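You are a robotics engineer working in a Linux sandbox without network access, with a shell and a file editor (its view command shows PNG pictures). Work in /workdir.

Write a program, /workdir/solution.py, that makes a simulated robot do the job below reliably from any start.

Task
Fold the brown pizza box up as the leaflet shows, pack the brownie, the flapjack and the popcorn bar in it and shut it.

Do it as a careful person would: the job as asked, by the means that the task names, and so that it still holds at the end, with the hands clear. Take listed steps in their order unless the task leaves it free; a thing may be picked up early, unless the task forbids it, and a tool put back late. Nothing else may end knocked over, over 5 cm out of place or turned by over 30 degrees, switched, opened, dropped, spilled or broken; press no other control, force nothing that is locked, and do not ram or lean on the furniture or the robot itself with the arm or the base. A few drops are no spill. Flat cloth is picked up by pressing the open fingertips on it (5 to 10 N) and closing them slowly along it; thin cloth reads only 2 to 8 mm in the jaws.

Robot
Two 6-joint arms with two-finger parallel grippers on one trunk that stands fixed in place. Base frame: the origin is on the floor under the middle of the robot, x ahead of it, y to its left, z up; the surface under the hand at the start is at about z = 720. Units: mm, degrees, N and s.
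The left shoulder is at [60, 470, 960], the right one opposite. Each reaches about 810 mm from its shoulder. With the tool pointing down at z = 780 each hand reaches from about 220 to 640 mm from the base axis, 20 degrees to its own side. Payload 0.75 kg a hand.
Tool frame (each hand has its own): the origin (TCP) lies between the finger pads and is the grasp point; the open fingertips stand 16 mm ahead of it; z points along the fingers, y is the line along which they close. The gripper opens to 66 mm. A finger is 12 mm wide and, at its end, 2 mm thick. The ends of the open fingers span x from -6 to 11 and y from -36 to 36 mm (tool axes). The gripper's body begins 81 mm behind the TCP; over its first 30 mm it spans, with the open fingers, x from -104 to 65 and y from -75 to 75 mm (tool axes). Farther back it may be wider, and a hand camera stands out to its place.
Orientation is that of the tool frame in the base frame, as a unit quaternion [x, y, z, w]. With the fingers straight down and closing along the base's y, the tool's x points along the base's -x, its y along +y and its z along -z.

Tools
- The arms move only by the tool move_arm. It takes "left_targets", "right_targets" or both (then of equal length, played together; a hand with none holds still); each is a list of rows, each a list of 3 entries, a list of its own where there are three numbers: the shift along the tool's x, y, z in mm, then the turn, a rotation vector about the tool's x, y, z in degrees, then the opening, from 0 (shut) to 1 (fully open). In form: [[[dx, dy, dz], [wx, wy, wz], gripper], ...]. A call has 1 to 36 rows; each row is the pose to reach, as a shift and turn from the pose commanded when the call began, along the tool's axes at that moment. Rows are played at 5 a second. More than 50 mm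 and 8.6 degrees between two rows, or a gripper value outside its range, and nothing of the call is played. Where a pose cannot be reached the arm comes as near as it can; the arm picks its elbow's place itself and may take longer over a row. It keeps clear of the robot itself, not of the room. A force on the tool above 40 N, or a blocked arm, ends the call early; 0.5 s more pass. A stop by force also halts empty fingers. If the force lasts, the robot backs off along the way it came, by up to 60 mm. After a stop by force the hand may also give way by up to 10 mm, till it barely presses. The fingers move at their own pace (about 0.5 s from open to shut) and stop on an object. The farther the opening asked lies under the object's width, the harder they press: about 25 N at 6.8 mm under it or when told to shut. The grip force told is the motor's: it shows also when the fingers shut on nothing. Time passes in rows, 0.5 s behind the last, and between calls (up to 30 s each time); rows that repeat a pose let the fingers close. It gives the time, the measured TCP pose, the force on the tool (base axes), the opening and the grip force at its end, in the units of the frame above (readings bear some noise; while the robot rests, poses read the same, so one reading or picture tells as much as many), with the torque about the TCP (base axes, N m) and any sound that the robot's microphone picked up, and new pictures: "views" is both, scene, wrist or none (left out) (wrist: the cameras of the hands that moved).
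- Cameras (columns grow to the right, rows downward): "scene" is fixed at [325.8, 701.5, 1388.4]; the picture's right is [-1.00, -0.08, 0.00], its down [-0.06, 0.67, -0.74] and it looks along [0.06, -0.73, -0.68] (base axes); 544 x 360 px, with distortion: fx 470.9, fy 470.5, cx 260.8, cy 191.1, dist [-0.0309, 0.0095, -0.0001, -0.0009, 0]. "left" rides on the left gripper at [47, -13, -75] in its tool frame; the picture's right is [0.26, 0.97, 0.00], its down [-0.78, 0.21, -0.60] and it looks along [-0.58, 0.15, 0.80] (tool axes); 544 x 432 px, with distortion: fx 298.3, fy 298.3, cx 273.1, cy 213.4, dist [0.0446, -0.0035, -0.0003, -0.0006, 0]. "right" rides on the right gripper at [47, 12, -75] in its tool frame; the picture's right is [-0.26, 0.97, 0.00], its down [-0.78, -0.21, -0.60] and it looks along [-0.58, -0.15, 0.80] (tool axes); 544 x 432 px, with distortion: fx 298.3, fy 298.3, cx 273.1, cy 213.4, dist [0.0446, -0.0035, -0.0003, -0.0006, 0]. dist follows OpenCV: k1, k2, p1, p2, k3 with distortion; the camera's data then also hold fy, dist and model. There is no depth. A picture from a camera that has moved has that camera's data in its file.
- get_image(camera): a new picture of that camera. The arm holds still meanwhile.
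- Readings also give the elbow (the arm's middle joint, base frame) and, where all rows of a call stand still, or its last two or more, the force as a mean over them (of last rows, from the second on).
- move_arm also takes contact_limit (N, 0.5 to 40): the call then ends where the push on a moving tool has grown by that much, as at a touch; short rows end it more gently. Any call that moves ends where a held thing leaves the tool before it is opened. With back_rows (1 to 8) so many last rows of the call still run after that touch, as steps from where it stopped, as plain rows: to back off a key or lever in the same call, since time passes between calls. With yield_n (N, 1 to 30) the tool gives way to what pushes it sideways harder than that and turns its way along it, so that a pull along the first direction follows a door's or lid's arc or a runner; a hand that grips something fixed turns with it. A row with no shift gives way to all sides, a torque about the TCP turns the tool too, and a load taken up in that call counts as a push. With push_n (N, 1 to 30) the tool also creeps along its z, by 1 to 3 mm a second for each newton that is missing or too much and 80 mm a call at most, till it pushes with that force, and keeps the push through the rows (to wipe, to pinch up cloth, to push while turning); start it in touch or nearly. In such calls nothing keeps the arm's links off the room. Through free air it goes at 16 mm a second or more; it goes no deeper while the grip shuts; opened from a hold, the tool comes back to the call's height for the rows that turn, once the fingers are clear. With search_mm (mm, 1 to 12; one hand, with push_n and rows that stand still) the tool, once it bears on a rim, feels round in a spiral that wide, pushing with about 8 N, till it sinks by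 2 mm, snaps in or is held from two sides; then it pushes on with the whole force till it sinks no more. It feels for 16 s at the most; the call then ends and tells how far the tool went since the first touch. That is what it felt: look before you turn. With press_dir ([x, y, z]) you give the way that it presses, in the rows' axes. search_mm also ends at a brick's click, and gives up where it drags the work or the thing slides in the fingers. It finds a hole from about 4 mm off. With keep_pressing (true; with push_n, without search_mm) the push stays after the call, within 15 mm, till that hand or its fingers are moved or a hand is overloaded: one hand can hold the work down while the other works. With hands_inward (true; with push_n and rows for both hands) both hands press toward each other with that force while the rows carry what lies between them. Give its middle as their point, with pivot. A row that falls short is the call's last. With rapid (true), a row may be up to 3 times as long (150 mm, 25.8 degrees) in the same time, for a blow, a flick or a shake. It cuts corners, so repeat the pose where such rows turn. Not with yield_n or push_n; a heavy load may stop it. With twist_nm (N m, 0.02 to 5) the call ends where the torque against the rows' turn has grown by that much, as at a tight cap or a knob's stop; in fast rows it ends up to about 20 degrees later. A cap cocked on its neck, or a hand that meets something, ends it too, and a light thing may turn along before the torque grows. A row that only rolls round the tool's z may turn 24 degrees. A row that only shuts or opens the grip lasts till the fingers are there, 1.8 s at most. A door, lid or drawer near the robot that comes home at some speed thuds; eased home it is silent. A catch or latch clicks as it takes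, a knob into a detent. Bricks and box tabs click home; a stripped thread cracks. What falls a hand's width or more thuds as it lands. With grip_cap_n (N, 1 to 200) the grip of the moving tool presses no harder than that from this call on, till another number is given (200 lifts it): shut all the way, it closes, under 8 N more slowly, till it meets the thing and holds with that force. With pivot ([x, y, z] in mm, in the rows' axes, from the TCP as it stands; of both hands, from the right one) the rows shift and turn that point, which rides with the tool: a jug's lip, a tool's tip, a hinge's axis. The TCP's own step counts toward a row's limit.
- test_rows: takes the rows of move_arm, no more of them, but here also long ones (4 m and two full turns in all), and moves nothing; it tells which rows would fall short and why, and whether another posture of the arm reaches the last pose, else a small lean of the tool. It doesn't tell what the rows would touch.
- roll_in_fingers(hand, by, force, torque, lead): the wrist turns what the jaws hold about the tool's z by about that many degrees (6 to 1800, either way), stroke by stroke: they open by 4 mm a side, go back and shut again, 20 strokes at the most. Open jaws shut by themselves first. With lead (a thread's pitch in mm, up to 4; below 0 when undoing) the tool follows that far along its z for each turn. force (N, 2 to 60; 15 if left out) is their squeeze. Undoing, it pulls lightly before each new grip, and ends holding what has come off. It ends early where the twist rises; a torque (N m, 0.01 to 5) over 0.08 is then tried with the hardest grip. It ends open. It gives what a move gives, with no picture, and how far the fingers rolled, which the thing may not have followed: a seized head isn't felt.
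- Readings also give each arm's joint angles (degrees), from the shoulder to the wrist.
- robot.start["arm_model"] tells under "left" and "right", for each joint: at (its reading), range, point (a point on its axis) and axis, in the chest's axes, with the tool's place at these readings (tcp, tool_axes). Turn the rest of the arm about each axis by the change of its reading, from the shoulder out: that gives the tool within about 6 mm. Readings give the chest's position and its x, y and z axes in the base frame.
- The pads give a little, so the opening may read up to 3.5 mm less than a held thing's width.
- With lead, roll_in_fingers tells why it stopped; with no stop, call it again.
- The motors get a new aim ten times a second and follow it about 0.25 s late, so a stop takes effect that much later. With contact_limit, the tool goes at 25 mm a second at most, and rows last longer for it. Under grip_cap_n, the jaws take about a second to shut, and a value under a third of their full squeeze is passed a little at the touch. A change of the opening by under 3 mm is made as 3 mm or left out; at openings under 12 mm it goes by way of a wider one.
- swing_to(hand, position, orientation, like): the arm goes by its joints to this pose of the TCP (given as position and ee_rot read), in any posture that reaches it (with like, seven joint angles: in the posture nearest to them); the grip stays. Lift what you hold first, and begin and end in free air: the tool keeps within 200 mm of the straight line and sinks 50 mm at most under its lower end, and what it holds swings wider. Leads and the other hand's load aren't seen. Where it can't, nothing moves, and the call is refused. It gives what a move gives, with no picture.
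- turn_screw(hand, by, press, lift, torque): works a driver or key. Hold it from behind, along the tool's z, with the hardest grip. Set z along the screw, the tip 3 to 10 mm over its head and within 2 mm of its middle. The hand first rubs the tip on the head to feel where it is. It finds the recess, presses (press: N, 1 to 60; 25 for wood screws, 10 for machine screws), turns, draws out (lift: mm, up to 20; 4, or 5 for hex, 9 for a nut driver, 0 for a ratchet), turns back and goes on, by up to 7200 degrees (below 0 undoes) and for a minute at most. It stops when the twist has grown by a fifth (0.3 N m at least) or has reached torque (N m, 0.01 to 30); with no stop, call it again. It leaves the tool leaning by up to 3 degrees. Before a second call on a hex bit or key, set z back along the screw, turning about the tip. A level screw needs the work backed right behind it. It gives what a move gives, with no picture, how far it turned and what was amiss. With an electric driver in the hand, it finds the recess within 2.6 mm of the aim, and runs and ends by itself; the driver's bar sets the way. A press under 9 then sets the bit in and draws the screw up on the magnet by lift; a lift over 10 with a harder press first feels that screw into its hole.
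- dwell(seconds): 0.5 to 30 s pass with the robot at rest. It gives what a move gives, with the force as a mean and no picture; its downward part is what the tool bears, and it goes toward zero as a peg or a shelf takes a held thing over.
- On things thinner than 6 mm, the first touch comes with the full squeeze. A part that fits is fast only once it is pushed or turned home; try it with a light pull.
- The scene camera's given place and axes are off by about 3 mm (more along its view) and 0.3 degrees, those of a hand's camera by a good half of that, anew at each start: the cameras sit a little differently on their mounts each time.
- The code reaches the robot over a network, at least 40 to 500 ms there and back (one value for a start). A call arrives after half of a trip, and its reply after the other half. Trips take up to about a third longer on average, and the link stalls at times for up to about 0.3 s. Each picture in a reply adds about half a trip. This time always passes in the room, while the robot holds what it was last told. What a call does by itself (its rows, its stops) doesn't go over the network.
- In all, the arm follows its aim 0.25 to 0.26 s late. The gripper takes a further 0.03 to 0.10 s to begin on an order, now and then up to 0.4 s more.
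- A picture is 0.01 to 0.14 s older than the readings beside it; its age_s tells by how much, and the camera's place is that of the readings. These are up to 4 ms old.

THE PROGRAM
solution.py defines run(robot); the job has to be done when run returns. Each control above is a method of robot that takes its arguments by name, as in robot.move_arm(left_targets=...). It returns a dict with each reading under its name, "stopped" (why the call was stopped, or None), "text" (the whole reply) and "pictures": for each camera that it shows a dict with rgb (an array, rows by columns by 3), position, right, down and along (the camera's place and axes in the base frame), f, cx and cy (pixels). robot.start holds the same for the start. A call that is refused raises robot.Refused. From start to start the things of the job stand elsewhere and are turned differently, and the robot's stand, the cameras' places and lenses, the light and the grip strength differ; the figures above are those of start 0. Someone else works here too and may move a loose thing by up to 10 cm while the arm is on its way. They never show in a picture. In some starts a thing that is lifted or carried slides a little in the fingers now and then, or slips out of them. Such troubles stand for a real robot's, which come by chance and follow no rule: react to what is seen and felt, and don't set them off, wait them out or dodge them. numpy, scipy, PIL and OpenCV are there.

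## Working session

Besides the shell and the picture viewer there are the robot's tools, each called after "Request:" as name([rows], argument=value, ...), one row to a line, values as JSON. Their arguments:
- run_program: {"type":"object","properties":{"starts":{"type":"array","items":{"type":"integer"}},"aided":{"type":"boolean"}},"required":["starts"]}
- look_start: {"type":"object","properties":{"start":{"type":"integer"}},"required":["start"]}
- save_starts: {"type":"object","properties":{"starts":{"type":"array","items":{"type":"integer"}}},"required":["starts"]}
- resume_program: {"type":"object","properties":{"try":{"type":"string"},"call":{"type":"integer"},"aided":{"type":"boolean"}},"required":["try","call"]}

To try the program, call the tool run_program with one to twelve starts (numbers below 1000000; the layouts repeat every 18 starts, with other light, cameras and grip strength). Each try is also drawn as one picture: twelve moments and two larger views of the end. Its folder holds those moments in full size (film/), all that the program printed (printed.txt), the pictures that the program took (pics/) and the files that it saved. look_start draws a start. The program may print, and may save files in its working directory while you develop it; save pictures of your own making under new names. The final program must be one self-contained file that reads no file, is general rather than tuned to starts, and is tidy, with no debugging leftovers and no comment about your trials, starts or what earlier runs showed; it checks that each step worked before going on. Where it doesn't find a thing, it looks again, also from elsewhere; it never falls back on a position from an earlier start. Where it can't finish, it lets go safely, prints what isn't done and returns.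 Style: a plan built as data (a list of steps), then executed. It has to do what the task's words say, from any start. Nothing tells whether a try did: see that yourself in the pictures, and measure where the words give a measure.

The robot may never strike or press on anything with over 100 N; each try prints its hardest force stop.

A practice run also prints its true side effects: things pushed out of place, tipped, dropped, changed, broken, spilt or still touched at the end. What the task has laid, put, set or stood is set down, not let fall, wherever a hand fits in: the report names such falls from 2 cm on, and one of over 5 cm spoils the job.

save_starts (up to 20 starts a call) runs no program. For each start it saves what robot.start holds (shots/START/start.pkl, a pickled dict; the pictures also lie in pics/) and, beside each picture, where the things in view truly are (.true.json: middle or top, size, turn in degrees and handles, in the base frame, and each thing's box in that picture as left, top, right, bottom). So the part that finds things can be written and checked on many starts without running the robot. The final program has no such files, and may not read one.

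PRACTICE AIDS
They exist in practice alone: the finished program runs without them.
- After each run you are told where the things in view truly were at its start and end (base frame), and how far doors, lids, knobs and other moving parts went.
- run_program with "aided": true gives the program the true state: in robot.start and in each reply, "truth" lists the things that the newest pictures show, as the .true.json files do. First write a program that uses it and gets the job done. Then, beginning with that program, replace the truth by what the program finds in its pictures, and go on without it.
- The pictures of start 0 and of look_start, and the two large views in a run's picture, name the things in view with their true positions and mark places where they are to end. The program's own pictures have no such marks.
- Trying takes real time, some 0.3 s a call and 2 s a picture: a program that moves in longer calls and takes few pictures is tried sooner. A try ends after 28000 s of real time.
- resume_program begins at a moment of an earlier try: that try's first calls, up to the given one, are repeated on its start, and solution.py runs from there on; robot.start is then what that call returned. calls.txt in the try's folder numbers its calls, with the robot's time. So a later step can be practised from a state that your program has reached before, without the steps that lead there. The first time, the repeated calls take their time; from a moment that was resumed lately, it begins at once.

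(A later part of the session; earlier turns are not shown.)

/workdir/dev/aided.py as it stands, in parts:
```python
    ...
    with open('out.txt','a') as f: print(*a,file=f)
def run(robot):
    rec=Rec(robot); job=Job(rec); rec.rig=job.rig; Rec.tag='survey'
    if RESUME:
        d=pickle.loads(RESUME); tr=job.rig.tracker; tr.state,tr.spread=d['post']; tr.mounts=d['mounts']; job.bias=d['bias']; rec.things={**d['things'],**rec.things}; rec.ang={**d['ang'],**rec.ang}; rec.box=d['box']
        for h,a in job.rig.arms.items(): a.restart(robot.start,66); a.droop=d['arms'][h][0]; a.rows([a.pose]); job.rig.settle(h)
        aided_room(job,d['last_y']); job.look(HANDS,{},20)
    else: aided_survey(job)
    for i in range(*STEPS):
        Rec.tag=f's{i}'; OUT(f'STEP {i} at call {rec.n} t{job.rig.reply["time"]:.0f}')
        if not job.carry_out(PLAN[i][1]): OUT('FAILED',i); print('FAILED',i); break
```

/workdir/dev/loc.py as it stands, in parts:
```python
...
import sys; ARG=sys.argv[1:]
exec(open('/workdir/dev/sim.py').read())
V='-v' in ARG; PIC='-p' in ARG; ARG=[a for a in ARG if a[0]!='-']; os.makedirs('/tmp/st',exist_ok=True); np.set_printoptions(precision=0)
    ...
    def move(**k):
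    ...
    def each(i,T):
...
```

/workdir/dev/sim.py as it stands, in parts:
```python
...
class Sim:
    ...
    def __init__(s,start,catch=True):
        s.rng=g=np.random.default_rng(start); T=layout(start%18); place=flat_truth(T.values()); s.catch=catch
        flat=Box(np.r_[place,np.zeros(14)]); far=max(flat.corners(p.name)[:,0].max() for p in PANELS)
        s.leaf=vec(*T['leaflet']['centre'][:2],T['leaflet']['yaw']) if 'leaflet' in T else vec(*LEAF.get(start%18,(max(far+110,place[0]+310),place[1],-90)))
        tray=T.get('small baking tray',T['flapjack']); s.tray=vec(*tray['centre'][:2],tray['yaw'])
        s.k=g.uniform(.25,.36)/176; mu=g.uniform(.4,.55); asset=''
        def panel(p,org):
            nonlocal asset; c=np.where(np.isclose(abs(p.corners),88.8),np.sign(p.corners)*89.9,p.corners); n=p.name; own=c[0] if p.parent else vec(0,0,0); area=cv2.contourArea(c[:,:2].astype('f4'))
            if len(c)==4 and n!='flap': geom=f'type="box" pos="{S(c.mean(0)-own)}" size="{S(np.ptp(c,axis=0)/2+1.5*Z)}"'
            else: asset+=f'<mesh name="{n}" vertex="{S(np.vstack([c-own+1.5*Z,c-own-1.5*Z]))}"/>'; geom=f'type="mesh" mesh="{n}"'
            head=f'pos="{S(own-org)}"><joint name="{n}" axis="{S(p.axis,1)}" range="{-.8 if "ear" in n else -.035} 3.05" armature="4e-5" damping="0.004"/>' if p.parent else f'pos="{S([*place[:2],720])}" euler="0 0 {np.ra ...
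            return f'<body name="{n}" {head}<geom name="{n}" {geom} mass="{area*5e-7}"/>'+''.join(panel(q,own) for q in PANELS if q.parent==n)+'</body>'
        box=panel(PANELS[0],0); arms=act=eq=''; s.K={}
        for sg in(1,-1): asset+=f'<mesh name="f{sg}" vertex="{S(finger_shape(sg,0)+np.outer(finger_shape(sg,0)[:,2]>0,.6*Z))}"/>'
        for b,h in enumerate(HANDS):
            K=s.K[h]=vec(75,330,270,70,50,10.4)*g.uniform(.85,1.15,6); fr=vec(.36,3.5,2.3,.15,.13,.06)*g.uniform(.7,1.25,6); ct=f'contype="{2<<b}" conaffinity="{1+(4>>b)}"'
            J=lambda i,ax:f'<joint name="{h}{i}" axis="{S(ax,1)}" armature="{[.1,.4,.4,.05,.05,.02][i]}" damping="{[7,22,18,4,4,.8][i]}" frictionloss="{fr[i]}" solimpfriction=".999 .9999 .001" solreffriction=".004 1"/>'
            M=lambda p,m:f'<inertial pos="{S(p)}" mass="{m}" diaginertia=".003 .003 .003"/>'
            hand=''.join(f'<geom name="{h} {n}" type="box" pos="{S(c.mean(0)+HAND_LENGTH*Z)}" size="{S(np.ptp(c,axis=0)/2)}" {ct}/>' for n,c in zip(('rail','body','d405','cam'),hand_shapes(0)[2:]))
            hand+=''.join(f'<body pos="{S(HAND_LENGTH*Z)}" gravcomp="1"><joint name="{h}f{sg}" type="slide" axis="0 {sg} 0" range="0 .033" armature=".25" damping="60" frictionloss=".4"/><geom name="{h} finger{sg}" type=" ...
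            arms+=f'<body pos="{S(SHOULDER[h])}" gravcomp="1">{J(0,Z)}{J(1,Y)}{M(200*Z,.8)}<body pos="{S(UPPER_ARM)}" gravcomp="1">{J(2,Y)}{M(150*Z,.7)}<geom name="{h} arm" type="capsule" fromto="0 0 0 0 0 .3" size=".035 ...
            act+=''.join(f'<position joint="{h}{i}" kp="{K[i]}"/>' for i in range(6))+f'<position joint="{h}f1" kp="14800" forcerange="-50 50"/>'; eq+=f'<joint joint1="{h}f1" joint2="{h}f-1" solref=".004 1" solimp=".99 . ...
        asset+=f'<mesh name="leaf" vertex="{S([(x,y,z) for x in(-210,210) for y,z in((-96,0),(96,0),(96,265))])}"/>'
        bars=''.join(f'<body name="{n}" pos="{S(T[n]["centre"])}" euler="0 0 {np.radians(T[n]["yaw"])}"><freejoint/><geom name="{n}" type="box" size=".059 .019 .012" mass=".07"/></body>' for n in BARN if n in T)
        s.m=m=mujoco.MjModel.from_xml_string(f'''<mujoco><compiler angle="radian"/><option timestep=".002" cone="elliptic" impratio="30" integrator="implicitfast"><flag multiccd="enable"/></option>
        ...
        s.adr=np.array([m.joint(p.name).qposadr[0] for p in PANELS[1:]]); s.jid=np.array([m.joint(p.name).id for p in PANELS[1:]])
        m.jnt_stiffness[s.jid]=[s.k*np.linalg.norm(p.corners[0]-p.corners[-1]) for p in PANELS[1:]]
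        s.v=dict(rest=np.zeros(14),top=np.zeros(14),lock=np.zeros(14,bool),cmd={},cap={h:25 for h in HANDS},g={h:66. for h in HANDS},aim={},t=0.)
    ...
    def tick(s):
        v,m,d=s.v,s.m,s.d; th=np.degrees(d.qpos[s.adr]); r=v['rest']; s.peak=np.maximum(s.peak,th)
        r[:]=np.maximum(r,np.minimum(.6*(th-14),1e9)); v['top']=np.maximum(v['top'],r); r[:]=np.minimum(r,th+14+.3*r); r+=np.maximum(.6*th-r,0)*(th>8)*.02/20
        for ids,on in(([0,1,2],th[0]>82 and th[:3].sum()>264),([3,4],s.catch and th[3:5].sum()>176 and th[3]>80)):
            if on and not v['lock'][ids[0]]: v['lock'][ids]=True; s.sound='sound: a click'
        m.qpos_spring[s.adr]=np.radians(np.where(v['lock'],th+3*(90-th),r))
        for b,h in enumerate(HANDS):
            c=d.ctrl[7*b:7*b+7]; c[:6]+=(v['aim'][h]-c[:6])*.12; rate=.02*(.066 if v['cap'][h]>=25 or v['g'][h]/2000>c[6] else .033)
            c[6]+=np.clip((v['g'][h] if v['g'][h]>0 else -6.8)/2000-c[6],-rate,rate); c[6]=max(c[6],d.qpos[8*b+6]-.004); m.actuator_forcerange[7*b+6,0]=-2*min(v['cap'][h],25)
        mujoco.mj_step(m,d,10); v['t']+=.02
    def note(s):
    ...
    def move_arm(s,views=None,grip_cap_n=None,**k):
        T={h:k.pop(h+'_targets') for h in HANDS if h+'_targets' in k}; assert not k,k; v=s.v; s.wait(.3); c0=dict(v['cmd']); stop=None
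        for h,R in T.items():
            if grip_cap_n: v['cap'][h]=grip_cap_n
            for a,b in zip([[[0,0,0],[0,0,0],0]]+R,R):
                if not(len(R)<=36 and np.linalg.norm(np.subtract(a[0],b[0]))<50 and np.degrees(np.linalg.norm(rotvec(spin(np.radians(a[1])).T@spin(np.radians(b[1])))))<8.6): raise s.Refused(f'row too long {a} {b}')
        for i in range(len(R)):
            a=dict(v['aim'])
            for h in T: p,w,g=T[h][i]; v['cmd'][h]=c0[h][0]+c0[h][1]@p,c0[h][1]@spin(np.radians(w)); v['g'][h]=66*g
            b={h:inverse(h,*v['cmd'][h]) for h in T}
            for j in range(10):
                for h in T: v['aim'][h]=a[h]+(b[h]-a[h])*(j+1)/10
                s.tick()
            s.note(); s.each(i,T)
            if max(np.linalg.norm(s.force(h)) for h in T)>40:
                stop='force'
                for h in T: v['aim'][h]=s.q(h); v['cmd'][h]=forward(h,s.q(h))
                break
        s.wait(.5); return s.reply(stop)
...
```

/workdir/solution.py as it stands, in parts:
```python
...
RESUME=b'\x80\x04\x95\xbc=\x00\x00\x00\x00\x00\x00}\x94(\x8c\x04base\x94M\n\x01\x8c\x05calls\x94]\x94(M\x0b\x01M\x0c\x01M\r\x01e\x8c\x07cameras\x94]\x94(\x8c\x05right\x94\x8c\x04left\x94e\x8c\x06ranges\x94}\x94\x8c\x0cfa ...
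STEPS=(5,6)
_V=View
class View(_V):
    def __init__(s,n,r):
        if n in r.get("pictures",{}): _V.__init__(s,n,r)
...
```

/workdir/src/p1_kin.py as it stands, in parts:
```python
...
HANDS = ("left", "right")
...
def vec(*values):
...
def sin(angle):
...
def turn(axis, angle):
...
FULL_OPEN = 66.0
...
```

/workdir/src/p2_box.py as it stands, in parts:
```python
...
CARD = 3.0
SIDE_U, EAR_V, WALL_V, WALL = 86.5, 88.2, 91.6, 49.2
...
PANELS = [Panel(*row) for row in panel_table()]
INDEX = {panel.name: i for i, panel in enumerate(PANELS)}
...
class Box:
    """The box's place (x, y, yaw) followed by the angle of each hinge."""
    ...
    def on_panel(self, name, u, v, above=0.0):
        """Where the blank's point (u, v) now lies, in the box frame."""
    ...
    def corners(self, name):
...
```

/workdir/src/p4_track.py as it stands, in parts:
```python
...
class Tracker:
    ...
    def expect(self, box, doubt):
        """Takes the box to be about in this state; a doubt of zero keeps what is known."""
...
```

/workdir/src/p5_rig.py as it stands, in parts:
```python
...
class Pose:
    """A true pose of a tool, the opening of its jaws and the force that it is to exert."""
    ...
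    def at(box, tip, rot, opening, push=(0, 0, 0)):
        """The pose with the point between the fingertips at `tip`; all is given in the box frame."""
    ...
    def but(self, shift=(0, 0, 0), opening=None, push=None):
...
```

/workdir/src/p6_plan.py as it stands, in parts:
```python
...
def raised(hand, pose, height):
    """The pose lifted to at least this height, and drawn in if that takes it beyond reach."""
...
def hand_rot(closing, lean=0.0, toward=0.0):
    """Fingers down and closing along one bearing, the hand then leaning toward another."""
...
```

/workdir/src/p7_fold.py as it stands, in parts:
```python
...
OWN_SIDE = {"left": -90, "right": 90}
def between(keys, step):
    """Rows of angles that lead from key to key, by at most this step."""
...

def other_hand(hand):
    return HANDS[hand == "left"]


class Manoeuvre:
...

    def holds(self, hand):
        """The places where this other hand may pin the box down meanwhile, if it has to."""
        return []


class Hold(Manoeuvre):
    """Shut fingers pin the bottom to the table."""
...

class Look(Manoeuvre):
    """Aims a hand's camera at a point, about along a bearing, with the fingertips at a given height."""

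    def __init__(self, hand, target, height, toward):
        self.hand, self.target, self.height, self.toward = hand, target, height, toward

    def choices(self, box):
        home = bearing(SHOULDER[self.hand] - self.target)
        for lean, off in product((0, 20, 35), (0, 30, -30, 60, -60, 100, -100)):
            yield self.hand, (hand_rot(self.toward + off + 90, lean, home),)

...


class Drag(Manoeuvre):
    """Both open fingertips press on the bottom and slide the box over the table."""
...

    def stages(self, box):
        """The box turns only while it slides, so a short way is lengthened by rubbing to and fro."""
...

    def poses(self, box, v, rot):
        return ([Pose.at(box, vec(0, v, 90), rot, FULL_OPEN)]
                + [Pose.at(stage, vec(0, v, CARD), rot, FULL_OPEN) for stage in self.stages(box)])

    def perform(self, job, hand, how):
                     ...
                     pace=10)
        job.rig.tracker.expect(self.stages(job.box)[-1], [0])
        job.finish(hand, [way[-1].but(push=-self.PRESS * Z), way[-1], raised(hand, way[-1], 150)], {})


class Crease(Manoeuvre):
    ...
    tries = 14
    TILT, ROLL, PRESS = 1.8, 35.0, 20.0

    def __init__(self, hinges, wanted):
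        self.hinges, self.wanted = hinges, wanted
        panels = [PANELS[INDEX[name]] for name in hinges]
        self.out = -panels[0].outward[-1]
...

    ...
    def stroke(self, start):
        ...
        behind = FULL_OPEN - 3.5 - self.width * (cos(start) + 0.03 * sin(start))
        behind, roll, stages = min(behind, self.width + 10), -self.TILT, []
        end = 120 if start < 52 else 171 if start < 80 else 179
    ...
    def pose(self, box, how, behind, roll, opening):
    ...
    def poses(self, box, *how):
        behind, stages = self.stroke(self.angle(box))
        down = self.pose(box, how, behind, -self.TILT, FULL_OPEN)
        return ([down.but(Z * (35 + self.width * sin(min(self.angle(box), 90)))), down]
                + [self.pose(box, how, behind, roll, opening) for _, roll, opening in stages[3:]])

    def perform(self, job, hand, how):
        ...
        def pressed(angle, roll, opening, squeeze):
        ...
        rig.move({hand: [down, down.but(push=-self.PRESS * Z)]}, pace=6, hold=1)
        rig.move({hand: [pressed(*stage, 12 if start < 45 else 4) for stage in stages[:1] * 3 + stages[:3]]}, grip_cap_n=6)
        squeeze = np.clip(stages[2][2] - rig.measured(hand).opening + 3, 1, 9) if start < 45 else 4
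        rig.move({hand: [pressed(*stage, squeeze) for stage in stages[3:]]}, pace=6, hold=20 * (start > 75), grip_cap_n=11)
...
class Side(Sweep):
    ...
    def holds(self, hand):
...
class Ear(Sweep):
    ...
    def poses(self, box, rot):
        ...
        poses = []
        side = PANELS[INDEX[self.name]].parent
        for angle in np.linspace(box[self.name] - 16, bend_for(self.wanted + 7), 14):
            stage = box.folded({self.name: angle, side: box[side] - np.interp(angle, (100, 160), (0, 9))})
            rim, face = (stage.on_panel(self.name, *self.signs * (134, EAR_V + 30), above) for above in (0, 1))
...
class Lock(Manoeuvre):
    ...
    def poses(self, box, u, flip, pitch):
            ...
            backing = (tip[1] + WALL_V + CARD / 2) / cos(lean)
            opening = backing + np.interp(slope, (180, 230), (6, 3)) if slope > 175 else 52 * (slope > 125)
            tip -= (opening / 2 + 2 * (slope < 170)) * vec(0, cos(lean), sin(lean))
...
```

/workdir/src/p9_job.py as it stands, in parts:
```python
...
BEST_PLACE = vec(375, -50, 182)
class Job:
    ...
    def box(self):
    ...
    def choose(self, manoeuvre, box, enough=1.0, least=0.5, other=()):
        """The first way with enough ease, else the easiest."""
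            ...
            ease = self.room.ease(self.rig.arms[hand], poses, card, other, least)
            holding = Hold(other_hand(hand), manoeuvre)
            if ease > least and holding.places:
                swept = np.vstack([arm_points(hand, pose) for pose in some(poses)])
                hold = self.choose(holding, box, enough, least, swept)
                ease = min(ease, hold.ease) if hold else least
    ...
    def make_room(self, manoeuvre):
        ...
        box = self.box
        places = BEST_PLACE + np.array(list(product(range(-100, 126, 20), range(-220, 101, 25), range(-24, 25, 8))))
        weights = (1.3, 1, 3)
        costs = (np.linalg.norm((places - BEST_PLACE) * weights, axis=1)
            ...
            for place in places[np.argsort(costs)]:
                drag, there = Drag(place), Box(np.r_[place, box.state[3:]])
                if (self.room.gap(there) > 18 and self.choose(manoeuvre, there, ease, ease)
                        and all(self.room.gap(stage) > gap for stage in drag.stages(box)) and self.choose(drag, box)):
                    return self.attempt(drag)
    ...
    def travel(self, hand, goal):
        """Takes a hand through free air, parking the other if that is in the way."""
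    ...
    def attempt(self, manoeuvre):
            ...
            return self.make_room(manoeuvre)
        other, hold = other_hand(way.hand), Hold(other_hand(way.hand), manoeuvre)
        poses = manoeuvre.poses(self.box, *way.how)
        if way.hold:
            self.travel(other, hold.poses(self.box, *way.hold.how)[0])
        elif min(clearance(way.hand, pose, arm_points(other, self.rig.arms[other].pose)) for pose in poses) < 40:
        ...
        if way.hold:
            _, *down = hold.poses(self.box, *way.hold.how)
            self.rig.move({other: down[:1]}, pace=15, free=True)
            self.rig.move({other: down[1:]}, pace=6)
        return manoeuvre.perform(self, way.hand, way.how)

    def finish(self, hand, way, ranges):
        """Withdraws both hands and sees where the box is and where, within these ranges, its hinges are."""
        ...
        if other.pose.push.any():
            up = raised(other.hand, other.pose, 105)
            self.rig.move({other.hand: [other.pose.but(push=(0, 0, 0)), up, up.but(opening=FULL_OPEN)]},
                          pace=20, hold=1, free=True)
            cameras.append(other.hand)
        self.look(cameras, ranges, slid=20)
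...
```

View /workdir/tmp/a.png

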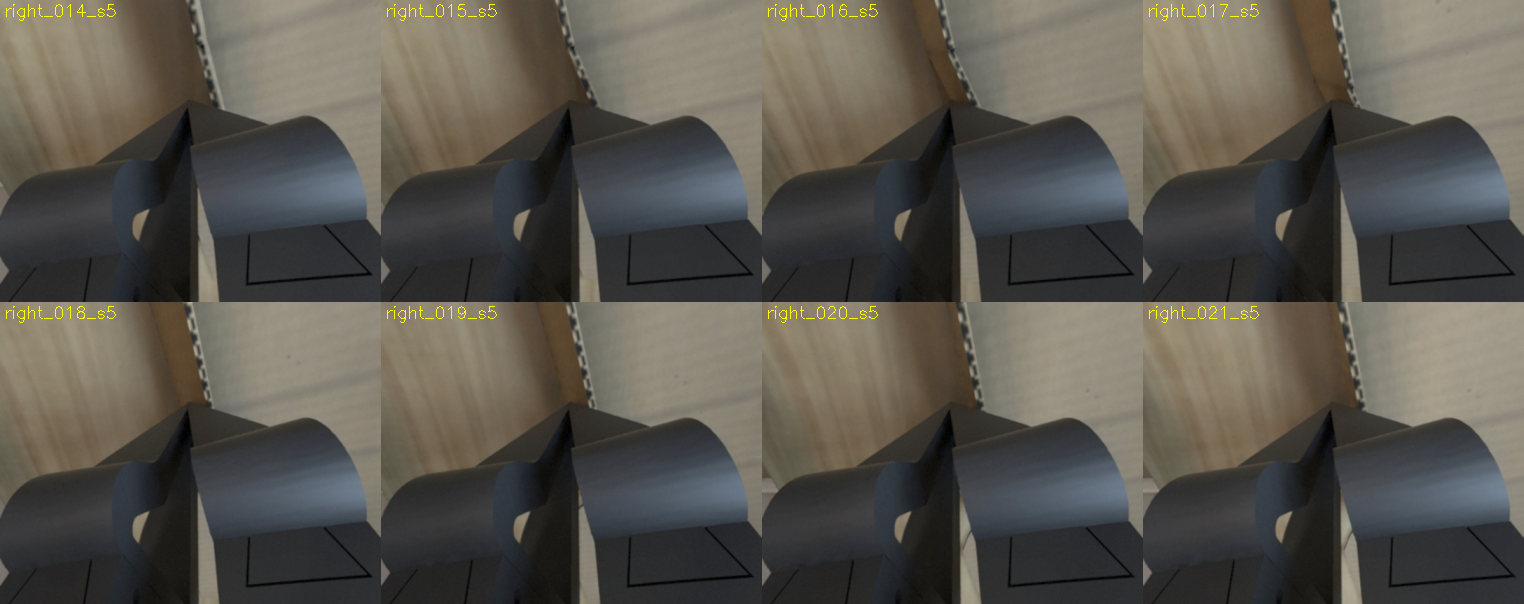

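```bash
cd /workdir
python3 - <<'E'
def sub(f,*pairs):
    s=open(f).read()
    for a,b in pairs:
        if isinstance(a,tuple):
            i=s.index(a[0]); j=s.index(a[1],i) if a[1] else len(s); s=s[:i]+b+s[j:]
        else:
            assert s.count(a)==1,(f,a,s.count(a)); s=s.replace(a,b)
    open(f,'w').write(s)
import inspect
open('tmp/ed.py','w').write('''def sub(f,*pairs):
    s=open(f).read()
    for a,b in pairs:
        if isinstance(a,tuple):
            assert s.count(a[0])==1,(f,a[0],s.count(a[0]))
            i=s.index(a[0]); j=s.index(a[1],i) if a[1] else len(s); s=s[:i]+b+s[j:]
        else:
            assert s.count(a)==1,(f,a,s.count(a)); s=s.replace(a,b)
    open(f,'w').write(s)
''')
sub('src/p7_fold.py',
(('    def holds(self, hand):\n        """The places','class Look('),'''    def holder(self, hand):
        """How this other hand holds the box meanwhile, if it has to."""
        return None


class Pin(Manoeuvre):
    """Shut fingers pin the bottom to the table."""

    def __init__(self, hand, places):
        self.hand, self.places = hand, places

    def choices(self, box):
        away = OWN_SIDE[self.hand]
        for place, lean, off, closing in product(self.places, (20, 34), (0, 35, -35), (90, -90, 0, 180)):
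            yield self.hand, (vec(*place, CARD), hand_rot(away + off + closing, lean, away + off))

    def poses(self, box, place, rot):
        down = Pose.at(box, place, rot, 0)
        return [down.but(92 * Z, opening=FULL_OPEN), down.but(17 * Z), down, down.but(push=-18 * Z)]

    def perform(self, job, hand, how):
        _, above, *down = self.poses(job.box, *how)
        job.rig.move({hand: [above]}, pace=15, free=True)
        job.rig.move({hand: down}, pace=6)


class Clamp(Manoeuvre):
    """The fingers take a standing side by its rim."""

    def __init__(self, hands, sides):
        self.hands, self.sides = hands, sides

    def choices(self, box):
        for lean, v, hand, side, closing in product((15, 30, 42), (50, 15), self.hands, self.sides, (0, 180)):
            yield hand, (side, v * sin(OWN_SIDE[hand]), hand_rot(closing, lean, OWN_SIDE[hand]))

    def poses(self, box, side, v, rot):
        sign = np.sign(PANELS[INDEX[side]].corners[0, 0])
        rot = turn(Y, sign * (86 - box[side])) @ rot
        grip = Pose.at(box, box.on_panel(side, sign * (SIDE_U + 35), v), rot, 0)
        return [grip.but(65 * Z, opening=FULL_OPEN), grip.but(opening=36), grip]

    def perform(self, job, hand, how, push=-10 * Z):
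        _, around, grip = Clamp.poses(self, job.box, *how)
        job.rig.move({hand: [around]}, pace=15, free=True)
        job.rig.move({hand: [grip, grip.but(push=push)]})


class Carry(Clamp):
    """Slides the box over the table by a standing side."""

    def __init__(self, sides, place):
        super().__init__(HANDS[::-1], sides)
        self.place = place

    def poses(self, box, *how):
        return super().poses(box, *how) + [Clamp.poses(self, stage, *how)[-1].but(Z) for stage in slide(box, self.place)]

    def perform(self, job, hand, how):
        way = self.poses(job.box, *how)[3:]
        super().perform(job, hand, how, push=0 * Z)
        job.rig.move({hand: way}, pace=12)
        job.rig.tracker.expect(slide(job.box, self.place)[-1], [0])
        job.finish(hand, letting_go(hand, way[-1]), {})


'''),
('def other_hand(hand):','''def slide(box, place):
    """The box on its way to another place (x, y, yaw)."""
    return [Box(np.r_[stage / (1, 1, 6), box.state[3:]])
            for stage in between(np.array([box.state[:3], place]) * (1, 1, 6), 25)]


def letting_go(hand, pose):
    loose = pose.but(push=(0, 0, 0))
    up = raised(hand, loose.but(opening=30), 105)
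    return [loose, loose.but(2 * Z), loose.but(2 * Z, opening=30), up, up.but(opening=FULL_OPEN)]


def other_hand(hand):'''),
(('    def stages(self, box):','    def poses(self, box, v, rot):\n        return ([Pose'),''),
('for stage in self.stages(box)])','for stage in slide(box, self.place)])'),
('expect(self.stages(job.box)[-1], [0])','expect(slide(job.box, self.place)[-1], [0])'),
('''    def holds(self, hand):
        return [(-u * self.signs[0], v * sin(OWN_SIDE[hand]), CARD) for u, v in ((20, 25), (40, 45), (20, 65))]''',
'''    def holder(self, hand):
        return Pin(hand, [(-u * self.signs[0], v * sin(OWN_SIDE[hand])) for u, v in ((20, 25), (40, 45), (20, 65))])'''),
('''    def holds(self, hand):
        return [(*self.signs * place, CARD) for place in ((-20, -30), (-40, -50), (20, -50), (-40, 0))]''',
'''    def holder(self, hand):
        return Clamp([hand], [PANELS[INDEX[self.name]].parent])'''),
('''        side = PANELS[INDEX[self.name]].parent
''',''),
('{self.name: angle, side: box[side] - np.interp(angle, (100, 160), (0, 9))}','{self.name: angle}'),
('''    def holds(self, hand):
        return [(u, 45, CARD) for u in (0, 35, -35)]''','''    def holder(self, hand):
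        return Pin(hand, [(u, 45) for u in (0, 35, -35)])'''),
('''    def holds(self, hand):
        return [(u, v, CARD) for v, u in product((-20, -35), (0, 35))] if self.wanted < 90 else []''',
'''    def holder(self, hand):
        return Pin(hand, [(u, v) for v, u in product((-20, -35), (0, 35))]) if self.wanted < 90 else None'''),
('TILT, ROLL, PRESS = 1.8, 35.0, 20.0','TILTS, ROLL, PRESS = (2.0, 2.0, 1.4, 2.6), 35.0, 20.0'),
('        self.hinges, self.wanted = hinges, wanted\n','        self.hinges, self.wanted, self.tilts = hinges, wanted, list(self.TILTS)\n'),
('self.width + 10), -self.TILT, []','self.width + 10), -self.tilts[0], []'),
('''        down = self.pose(box, how, behind, -self.TILT, FULL_OPEN)
        return''','''        down = self.pose(box, how, behind, -self.tilts[0], FULL_OPEN)
        return'''),
('''        down = self.pose(box, how, behind, -self.TILT, FULL_OPEN)

''','''        down = self.pose(box, how, behind, -self.tilts[0], FULL_OPEN)
        self.tilts.append(self.tilts.pop(0))

'''),
('''        rig.move({hand: [pressed(*stage, 12 if start < 45 else 4) for stage in stages[:1] * 3 + stages[:3]]}, grip_cap_n=6)
''','''        first = [pressed(*stage, FULL_OPEN if start < 8 else 12 if start < 45 else 4) for stage in stages[:3]]
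        rig.move({hand: [first[0].but(opening=FULL_OPEN), first[0], *first]}, grip_cap_n=6)
'''),
)
sub('src/p9_job.py',
('''            holding = Hold(other_hand(hand), manoeuvre)
            if ease > least and holding.places:''','''            holder = manoeuvre.holder(other_hand(hand))
            if ease > least and holder:'''),
('self.choose(holding, box','self.choose(holder, box'),
(('        places = BEST_PLACE + np','        weights = (1.3'),'''        sides = [side for side in ("far side", "near side") if box[side] > 60]
        yaws = BEST_PLACE[2] + np.arange(-24, 25, 8) if sides else [box.yaw]
        places = np.array(list(product(BEST_PLACE[0] + np.arange(-100, 126, 20), BEST_PLACE[1] + np.arange(-225, 101, 25), yaws)))
'''),
('drag, there = Drag(place), Box','drag, there = Carry(sides, place) if sides else Drag(place), Box'),
('for stage in drag.stages(box))','for stage in slide(box, place))'),
('other, hold = other_hand(way.hand), Hold(other_hand(way.hand), manoeuvre)\n        poses = manoeuvre.poses(self.box, *way.how)','other = other_hand(way.hand)\n        holder, poses = manoeuvre.holder(other), manoeuvre.poses(self.box, *way.how)'),
('self.travel(other, hold.poses(','self.travel(other, holder.poses('),
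(('            _, *down = hold.poses','        return manoeuvre.perform'),'            holder.perform(self, other, way.hold.how)\n'),
(('            up = raised(other.hand, other.pose, 105)','            cameras.append'),'            self.rig.move({other.hand: letting_go(other.hand, other.pose)}, pace=20, free=True)\n'),
)
sub('dev/sim.py',('s.k=g.uniform(.25,.36)/176','s.k=g.uniform(.5,.7)/176'),
('m.jnt_stiffness[s.jid]=[s.k*np.linalg.norm(p.corners[0]-p.corners[-1]) for p in PANELS[1:]]','s.k0=m.jnt_stiffness[s.jid]=np.array([s.k*np.linalg.norm(p.corners[0]-p.corners[-1]) for p in PANELS[1:]])'),
("        m.qpos_spring[s.adr]=","        m.jnt_stiffness[s.jid]=s.k0*np.where(v['lock'],1,(14+.1*abs(r))/(14+.667*abs(r)))\n        m.qpos_spring[s.adr]="),
("            s.note(); s.each(i,T)\n","""            if all(abs(a[h]-b[h]).max()<1e-9 for h in T):
                for j in range(80):
                    if all(abs(s.d.qpos[8*HANDS.index(h)+6]*2000-v['g'][h])<3.5 for h in T): break
                    s.tick()
            s.note(); s.each(i,T)
"""))
E
export OMP_NUM_THREADS=1; time timeout 560 python3 dev/loc.py "range(18)" 0 10 2>&1 | cut -c1-700
```

```text
0: 467s (67) FS=16, FS=75, FS=77, -, NS=16, NS=76, FBE=74, FBE=98, NBE=97, FFE=84, NFE=87, -, inner=8, inner=15, !a move was cut short (force), !a move was cut short (force), !a move was cut short (force), FAILED 9
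1: 81s (19) FS=16, FS=77, FS=79, !there is no room for it, FAILED 2
2: 60s (26) FS=15, FS=76, !there is no room for it, FAILED 2
3: 542s (70) FS=13, FS=21, FS=77, -, NS=12, NS=23, NS=76, -, FBE=97, -, NBE=97, FFE=26, FFE=77, FFE=91 HIT['leaflet/far wing:1'], NFE=87, -, inner=9, inner=15, front=90 top=84 inner=187 NS=72 NFE=105 FS=73 FFE=106
4: 670s (109) FS=3, FS=16, drag[ 358. -180.  194.], FS=74, -, NS=13, NS=23, NS=75, -, FBE=49, FBE=95, -, NBE=96, -, FFE=89, -, NFE=87, top=4 inner=3, inner=5, inner=8, -, front=51 top=25 inner=52, front=54, !a move was cut short (force), -, -, FAILED 9
5: 189s (36) FS=6, FS=22, FS=45, -, -, -, -, - HIT['leaflet/far wing:2'], FAILED 1
WARNING: Nan, Inf or huge value in QACC at DOF 17. The simulation is unstable. Time = 420.6300.

6: 421s (81) FS=17, FS=77, -, NS=15, NS=76, -, FBE=89, -, NBE=96, FFE=84, NFE=89, -, inner=8, inner=15, !a move was cut short (force), FAILED 9
7: 65s (14) -, FS=19, FS=77, !there is no room for it, FAILED 2
8: 626s (87) FS=10, FS=19, FS=77, -, NS=13, NS=77, -, FBE=97, -, NBE=94 HIT['leaflet/far wing:1'], FFE=86 HIT['leaflet/far wing:1'], NFE=87, - HIT['leaflet/far wing:1'], inner=6, inner=12, front=52 top=23 inner=52, front=54, -, -, -, -, FAILED 9
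WARNING: Nan, Inf or huge value in QACC at DOF 19. The simulation is unstable. Time = 451.4800.

9: 464s (64) FS=12, FS=76, FS=78, NS=11, NS=76, -, FBE=89, -, NBE=92, FFE=88, NFE=86, -, top=3 inner=6, inner=12, -, !a move was cut short (force)
WARNING: Nan, Inf or huge value in QACC at DOF 17. The simulation is unstable. Time = 434.4980.

10: 438s (64) FS=12, FS=76, NS=13, NS=76, -, FBE=91, -, NBE=94, FFE=22, FFE=79, NFE=85, -, inner=13, front=173 top=64 inner=43 back=3 lid=2 NS=1 NFE=24 NBE=33 NW=11 FS=2 FFE=54 FBE=35 FW=2
11: 397s (62) FS=9, FS=21, FS=76, -, NS=15, NS=77, FBE=97, NBE=97, FFE=73, FFE=88, NFE=92, -, inner=2, inner=14, front=89 top=84 inner=187 NS=74 NFE=103 FS=73 FFE=103
12: 591s (70) drag[359. -84. 199.], FS=9, FS=22, FS=75, -, NS=16, NS=77, FBE=97, NBE=97, FFE=73, FFE=92, NFE=87, -, inner=8, inner=16, front=51 top=19 inner=58, front=54, -, -, -, -, FAILED 9
13: 492s (63) FS=9, FS=20, FS=74, -, NS=16, NS=76, NS=78, -, FBE=94, -, NBE=94, FFE=83, NFE=89, -, top=3 inner=4, inner=10, -, front=87 top=85 inner=187 NS=77 NFE=101 FS=77 FFE=101
14: 552s (95) FS=17, FS=75 HIT['platform/left rail:8'], -, NS=16, NS=76, -, FBE=96, -, NBE=96, -, FFE=27, FFE=78, -, NFE=90, top=2 inner=7, inner=15, -, !a move was cut short (force), !a move was cut short (force), !a move was cut short (force), FAILED 9
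15: 607s (84) FS=16, FS=76, -, NS=15, NS=76, -, FBE=91, -, NBE=91, FFE=84, NFE=87, -, inner=7, inner=12, inner=18, -, front=51 top=17 inner=61, front=53, -, -, -, FAILED 9
real	9m20.023s
user	0m0.590s
sys	0m0.149s
```

```bash
cd /workdir; python3 - <<'E'
exec(open('tmp/ed.py').read())
sub('dev/aided.py',("    for i in range(*STEPS):\n","    lay=int(np.argmin([np.linalg.norm(rec.box-l) for l in LAY])) if not RESUME else -1\n    for i in BY.get(lay,range(*STEPS)):\n        globals()['WATCH']=WATCHES.get(i)\n"),
("print('FAILED',i); break","print('FAILED',i)\n        else: continue\n        if i not in GOON: break"),
("def run(robot):","LAY=[(369,-119,195),(275,-86,198),(298,-31,176),(330,-104,158),(357,-246,194),(291,-183,200),(306,-83,207),(298,31,148),(327,-141,154),(382,-154,170),(418,-117,167),(345,-84,170),(366,-72,198),(370,-101,181),(326,-134,191),(306,-102,187),(494,-207,172),(374,-255,196)]; BY={}; WATCHES={}; GOON=()\ndef run(robot):"))
sub('dev/sim.py',("th+3*(90-th)","90+0*th"),("np.where(v['lock'],1,","np.where(v['lock'],2,"))
E
export OMP_NUM_THREADS=1; TRIES=1 EACH=3 SEL='1:13' EYE="((300,-110,70),(0,-110,45),480)" timeout 100 python3 dev/loc.py 12 9 10 -v -p 2>&1 | cut -c1-200
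```

```text
   t371 r36 e[-1. -2.  6.] F[6. 6. 6.] g66/0 [337. -58. 183.]   
   t375 r15 e[-2. -3.  6.] F[5. 8. 7.] g66/0 [337. -58. 183.]   
   t378 l9 e[-0. -1.  3.] F[-4.  7. -8.] g66/0 [337. -58. 183.]   
   t380 r6 e[ 1. -2.  2.] F[5. 7. 9.] g0/17 [337. -58. 183.]   
   t382 r7 e[ 1. -1.  2.] F[ 9. 11. 35.] g0/17 [337. -58. 183.]   
   t384 l8 e[-3.  1.  4.] F[ 5. -6.  9.] g0/17 [337. -58. 183.]   
      [6] 6 front=4 top=6 inner=21 F[ 0. -3. -4.] g-2 [337. -58. 183.]
      [7] 9 front=10 top=9 inner=26 F[-0. -3. -5.] g-2 [337. -58. 183.]
      [8] 12 front=16 top=12 inner=28 F[-0. -2. -6.] g-2 [337. -58. 183.]
      [9] 15 front=23 top=13 inner=31 F[-0. -3. -5.] g-2 [337. -58. 183.]
      [10] 18 front=29 top=15 inner=33 F[ 0. -4. -3.] g-2 [337. -58. 183.]
      [11] 21 front=39 top=16 inner=33 F[  4. -10.   7.] g-2 [337. -58. 183.]
      [12] 24 front=46 top=17 inner=35 F[  4. -10.   8.] g-2 [337. -58. 183.]
      [13] 27 front=53 top=19 inner=37 F[  4. -10.   9.] g-2 [337. -58. 183.]
      [14] 30 front=66 top=19 inner=35 F[ 2. -5.  7.] g17 [337. -58. 183.]
      [15] 33 front=71 top=21 inner=38 F[ 3. -6. 10.] g52 [337. -58. 183.]
   t392 l36 e[-0.  1.  3.] F[ 4. -9. 10.] g52/0 [337. -58. 183.] front=74 top=31 inner=39  
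      [17] 0 front=74 top=31 inner=39 F[ 4. -9. 10.] g52 [337. -58. 183.]
      [18] 3 front=81 top=40 inner=40 NFE=91 FFE=94 F[ 4. -8. 11.] g52 [337. -58. 183.]
      [19] 6 front=94 top=37 inner=43 NS=80 NFE=108 FS=79 FFE=112 F[  4. -10.  14.] g55 [337. -58. 183.]
      [20] 9 front=94 top=28 inner=62 NS=80 NFE=106 FS=80 FFE=111 F[  8. -16.  26.] g48 [337. -58. 183.]
      [21] 12 front=94 top=23 inner=70 NS=80 NFE=106 FS=81 FFE=110 F[  9. -17.  31.] g44 [337. -58. 183.]
      [22] 15 front=93 top=21 inner=74 NS=81 NFE=105 FS=81 FFE=110 F[  8. -14.  31.] g41 [337. -58. 183.]
      [23] 18 front=93 top=18 inner=79 NS=81 NFE=105 FS=82 FFE=109 F[ 7. -9. 30.] g40 [337. -58. 183.]
   t397 l19 e[-1. 18. 29.] F[ 6. -8. 29.] g39/25 [337. -58. 183.] front=93 top=17 inner=82 NS=81 NFE=104 FS=82 FFE=108  
      [25] 0 front=92 top=17 inner=86 NS=83 NFE=102 FS=84 FFE=106 F[ 6. -9. 30.] g33 [337. -58. 183.]
      [26] 3 front=91 top=32 inner=107 NS=85 NFE=92 FS=88 FFE=94 F[  6. -11.  29.] g15 [338. -58. 183.]
   t408 l6 e[-2.  4. 24.] F[  6. -10.  27.] g13/25 [338. -58. 183.] front=91 top=38 inner=114 NS=86 NFE=91 FS=88  
      [28] 0 front=88 top=39 inner=95 NS=85 NFE=89 FS=85 FFE=89 F[-1.  2.  9.] g30 [338. -58. 183.]
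      [29] 3 front=88 top=40 inner=97 NS=85 NFE=89 FS=85 FFE=89 F[-3.  6.  1.] g30 [338. -58. 183.]
      [30] 6 front=77 top=26 inner=71 NS=79 FS=79 FFE=86 F[-2.  3. -3.] g30 [338. -58. 183.]
      [31] 9 front=51 top=18 inner=60 F[ 0. -1. -4.] g54 [338. -58. 183.]
   t411 l11 e[ 0.  0. -1.] F[ 0. -0. -5.] g66/0 [338. -58. 183.] front=51 top=18 inner=60  
      [33] 0 front=51 top=18 inner=60 F[ 7.  9. 30.] g-2 [338. -58. 183.]
      [34] 3 front=51 top=18 inner=60 F[ 7.  9. 19.] g-2 [338. -58. 183.]
      [35] 6 front=51 top=18 inner=60 F[-5. -7. -9.] g30 [340. -59. 183.]
      [36] 9 front=51 top=18 inner=60 F[-5. -6. -6.] g30 [340. -59. 183.]
   t415 r12 e[ 0. -1. -0.] F[ 0.  0. -5.] g66/0 [340. -59. 183.] front=51 top=18 inner=60  
front=51 top=18 inner=60
12: 415s (11) front=51 top=18 inner=60, FAILED 9
```

View /workdir/tmp/a.png

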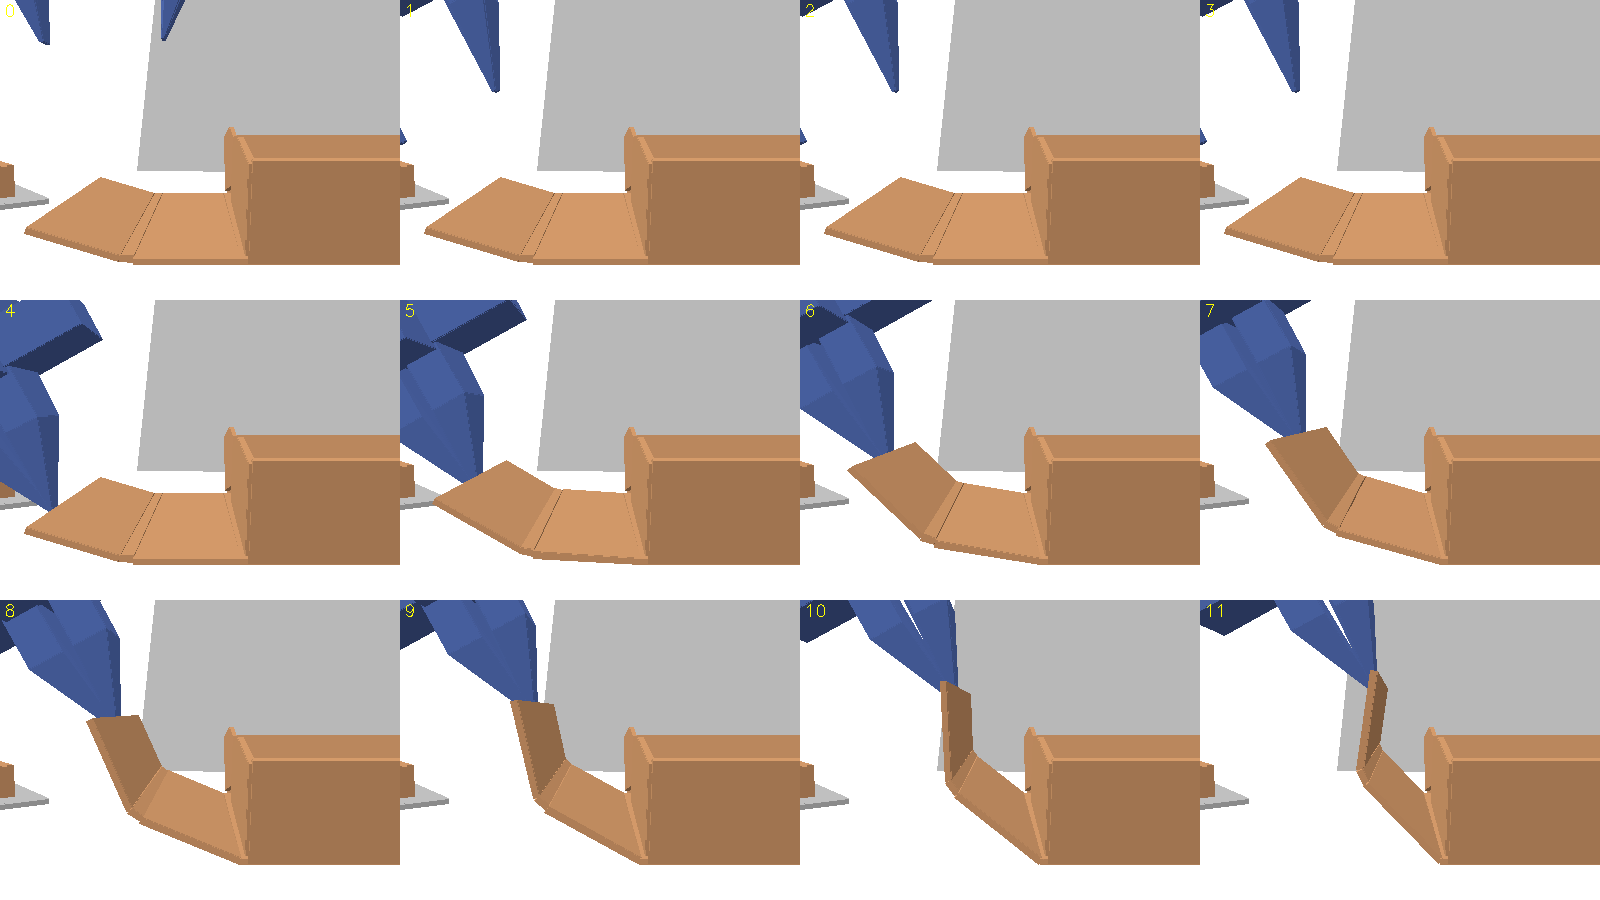

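```bash
cd /workdir; python3 - <<'E'
exec(open('tmp/ed.py').read())
sub('src/p7_fold.py',("np.interp(slope, (180, 230), (6, 3)) if slope > 175 else 52 * (slope > 125)","np.interp(slope, (200, 232), (16, 3)) if slope > 175 else 60 * (slope > 125)"))
E
export OMP_NUM_THREADS=1; TRIES=2 timeout 100 python3 dev/loc.py 0,4,6,8,9,10,12,14,15 9 10 2>&1 | cut -c1-200
```

```text
0: 413s (10) front=90 top=90 inner=90 NS=90 NFE=90 FS=90 FFE=90
4: 541s (11) -, front=90 top=89 inner=90 NS=90 NFE=90 FS=90
6: 425s (6) front=90 top=89 inner=90 NS=90 FS=90 FFE=90 HIT['leaflet/far wing:1']
8: 442s (6) front=90 top=89 inner=90 NS=90 NFE=90 FS=90 FFE=90
9: 458s (8) -, front=89 top=90 inner=90 NS=90 NFE=90 FS=90
10: 439s (6) front=90 top=89 inner=90 NS=90 NFE=90 FS=90 FFE=90
12: 415s (5) front=90 top=89 inner=90 NS=90 NFE=90 FS=90 FFE=90
14: 499s (8) -, front=90 top=90 inner=90 NS=90 FS=90 FFE=90
15: 463s (7) -, front=51 top=19 inner=60, FAILED 9
```

```bash
cd /workdir; X="WATCHES={9:(5,'wrist'),17:(6,'both')}; Lock.tries=3; Crease.tries=8; Lid.tries=4; Pack.tries=2; GOON=range(9,18); BY={k:[10,11,12,*range(10),13,17] for k in (11,13,10,15)}" python3 dev/mk.py aided 0 18; export OMP_NUM_THREADS=1; (TRIES=2 EACH=2 timeout 200 python3 dev/loc.py 15 9 10 -v > /tmp/l15.txt 2>&1;  TRIES=2 timeout 200 python3 dev/loc.py 5 1 2 -v > /tmp/l5.txt 2>&1; timeout 1500 python3 dev/loc.py 0,4,6,8,9,10,12,14 10 18 > /tmp/lrest.txt 2>&1; timeout 900 python3 dev/loc.py 16,17 > /tmp/l16.txt 2>&1 ) > /dev/null 2>&1 &
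```

```text
(no output)
```

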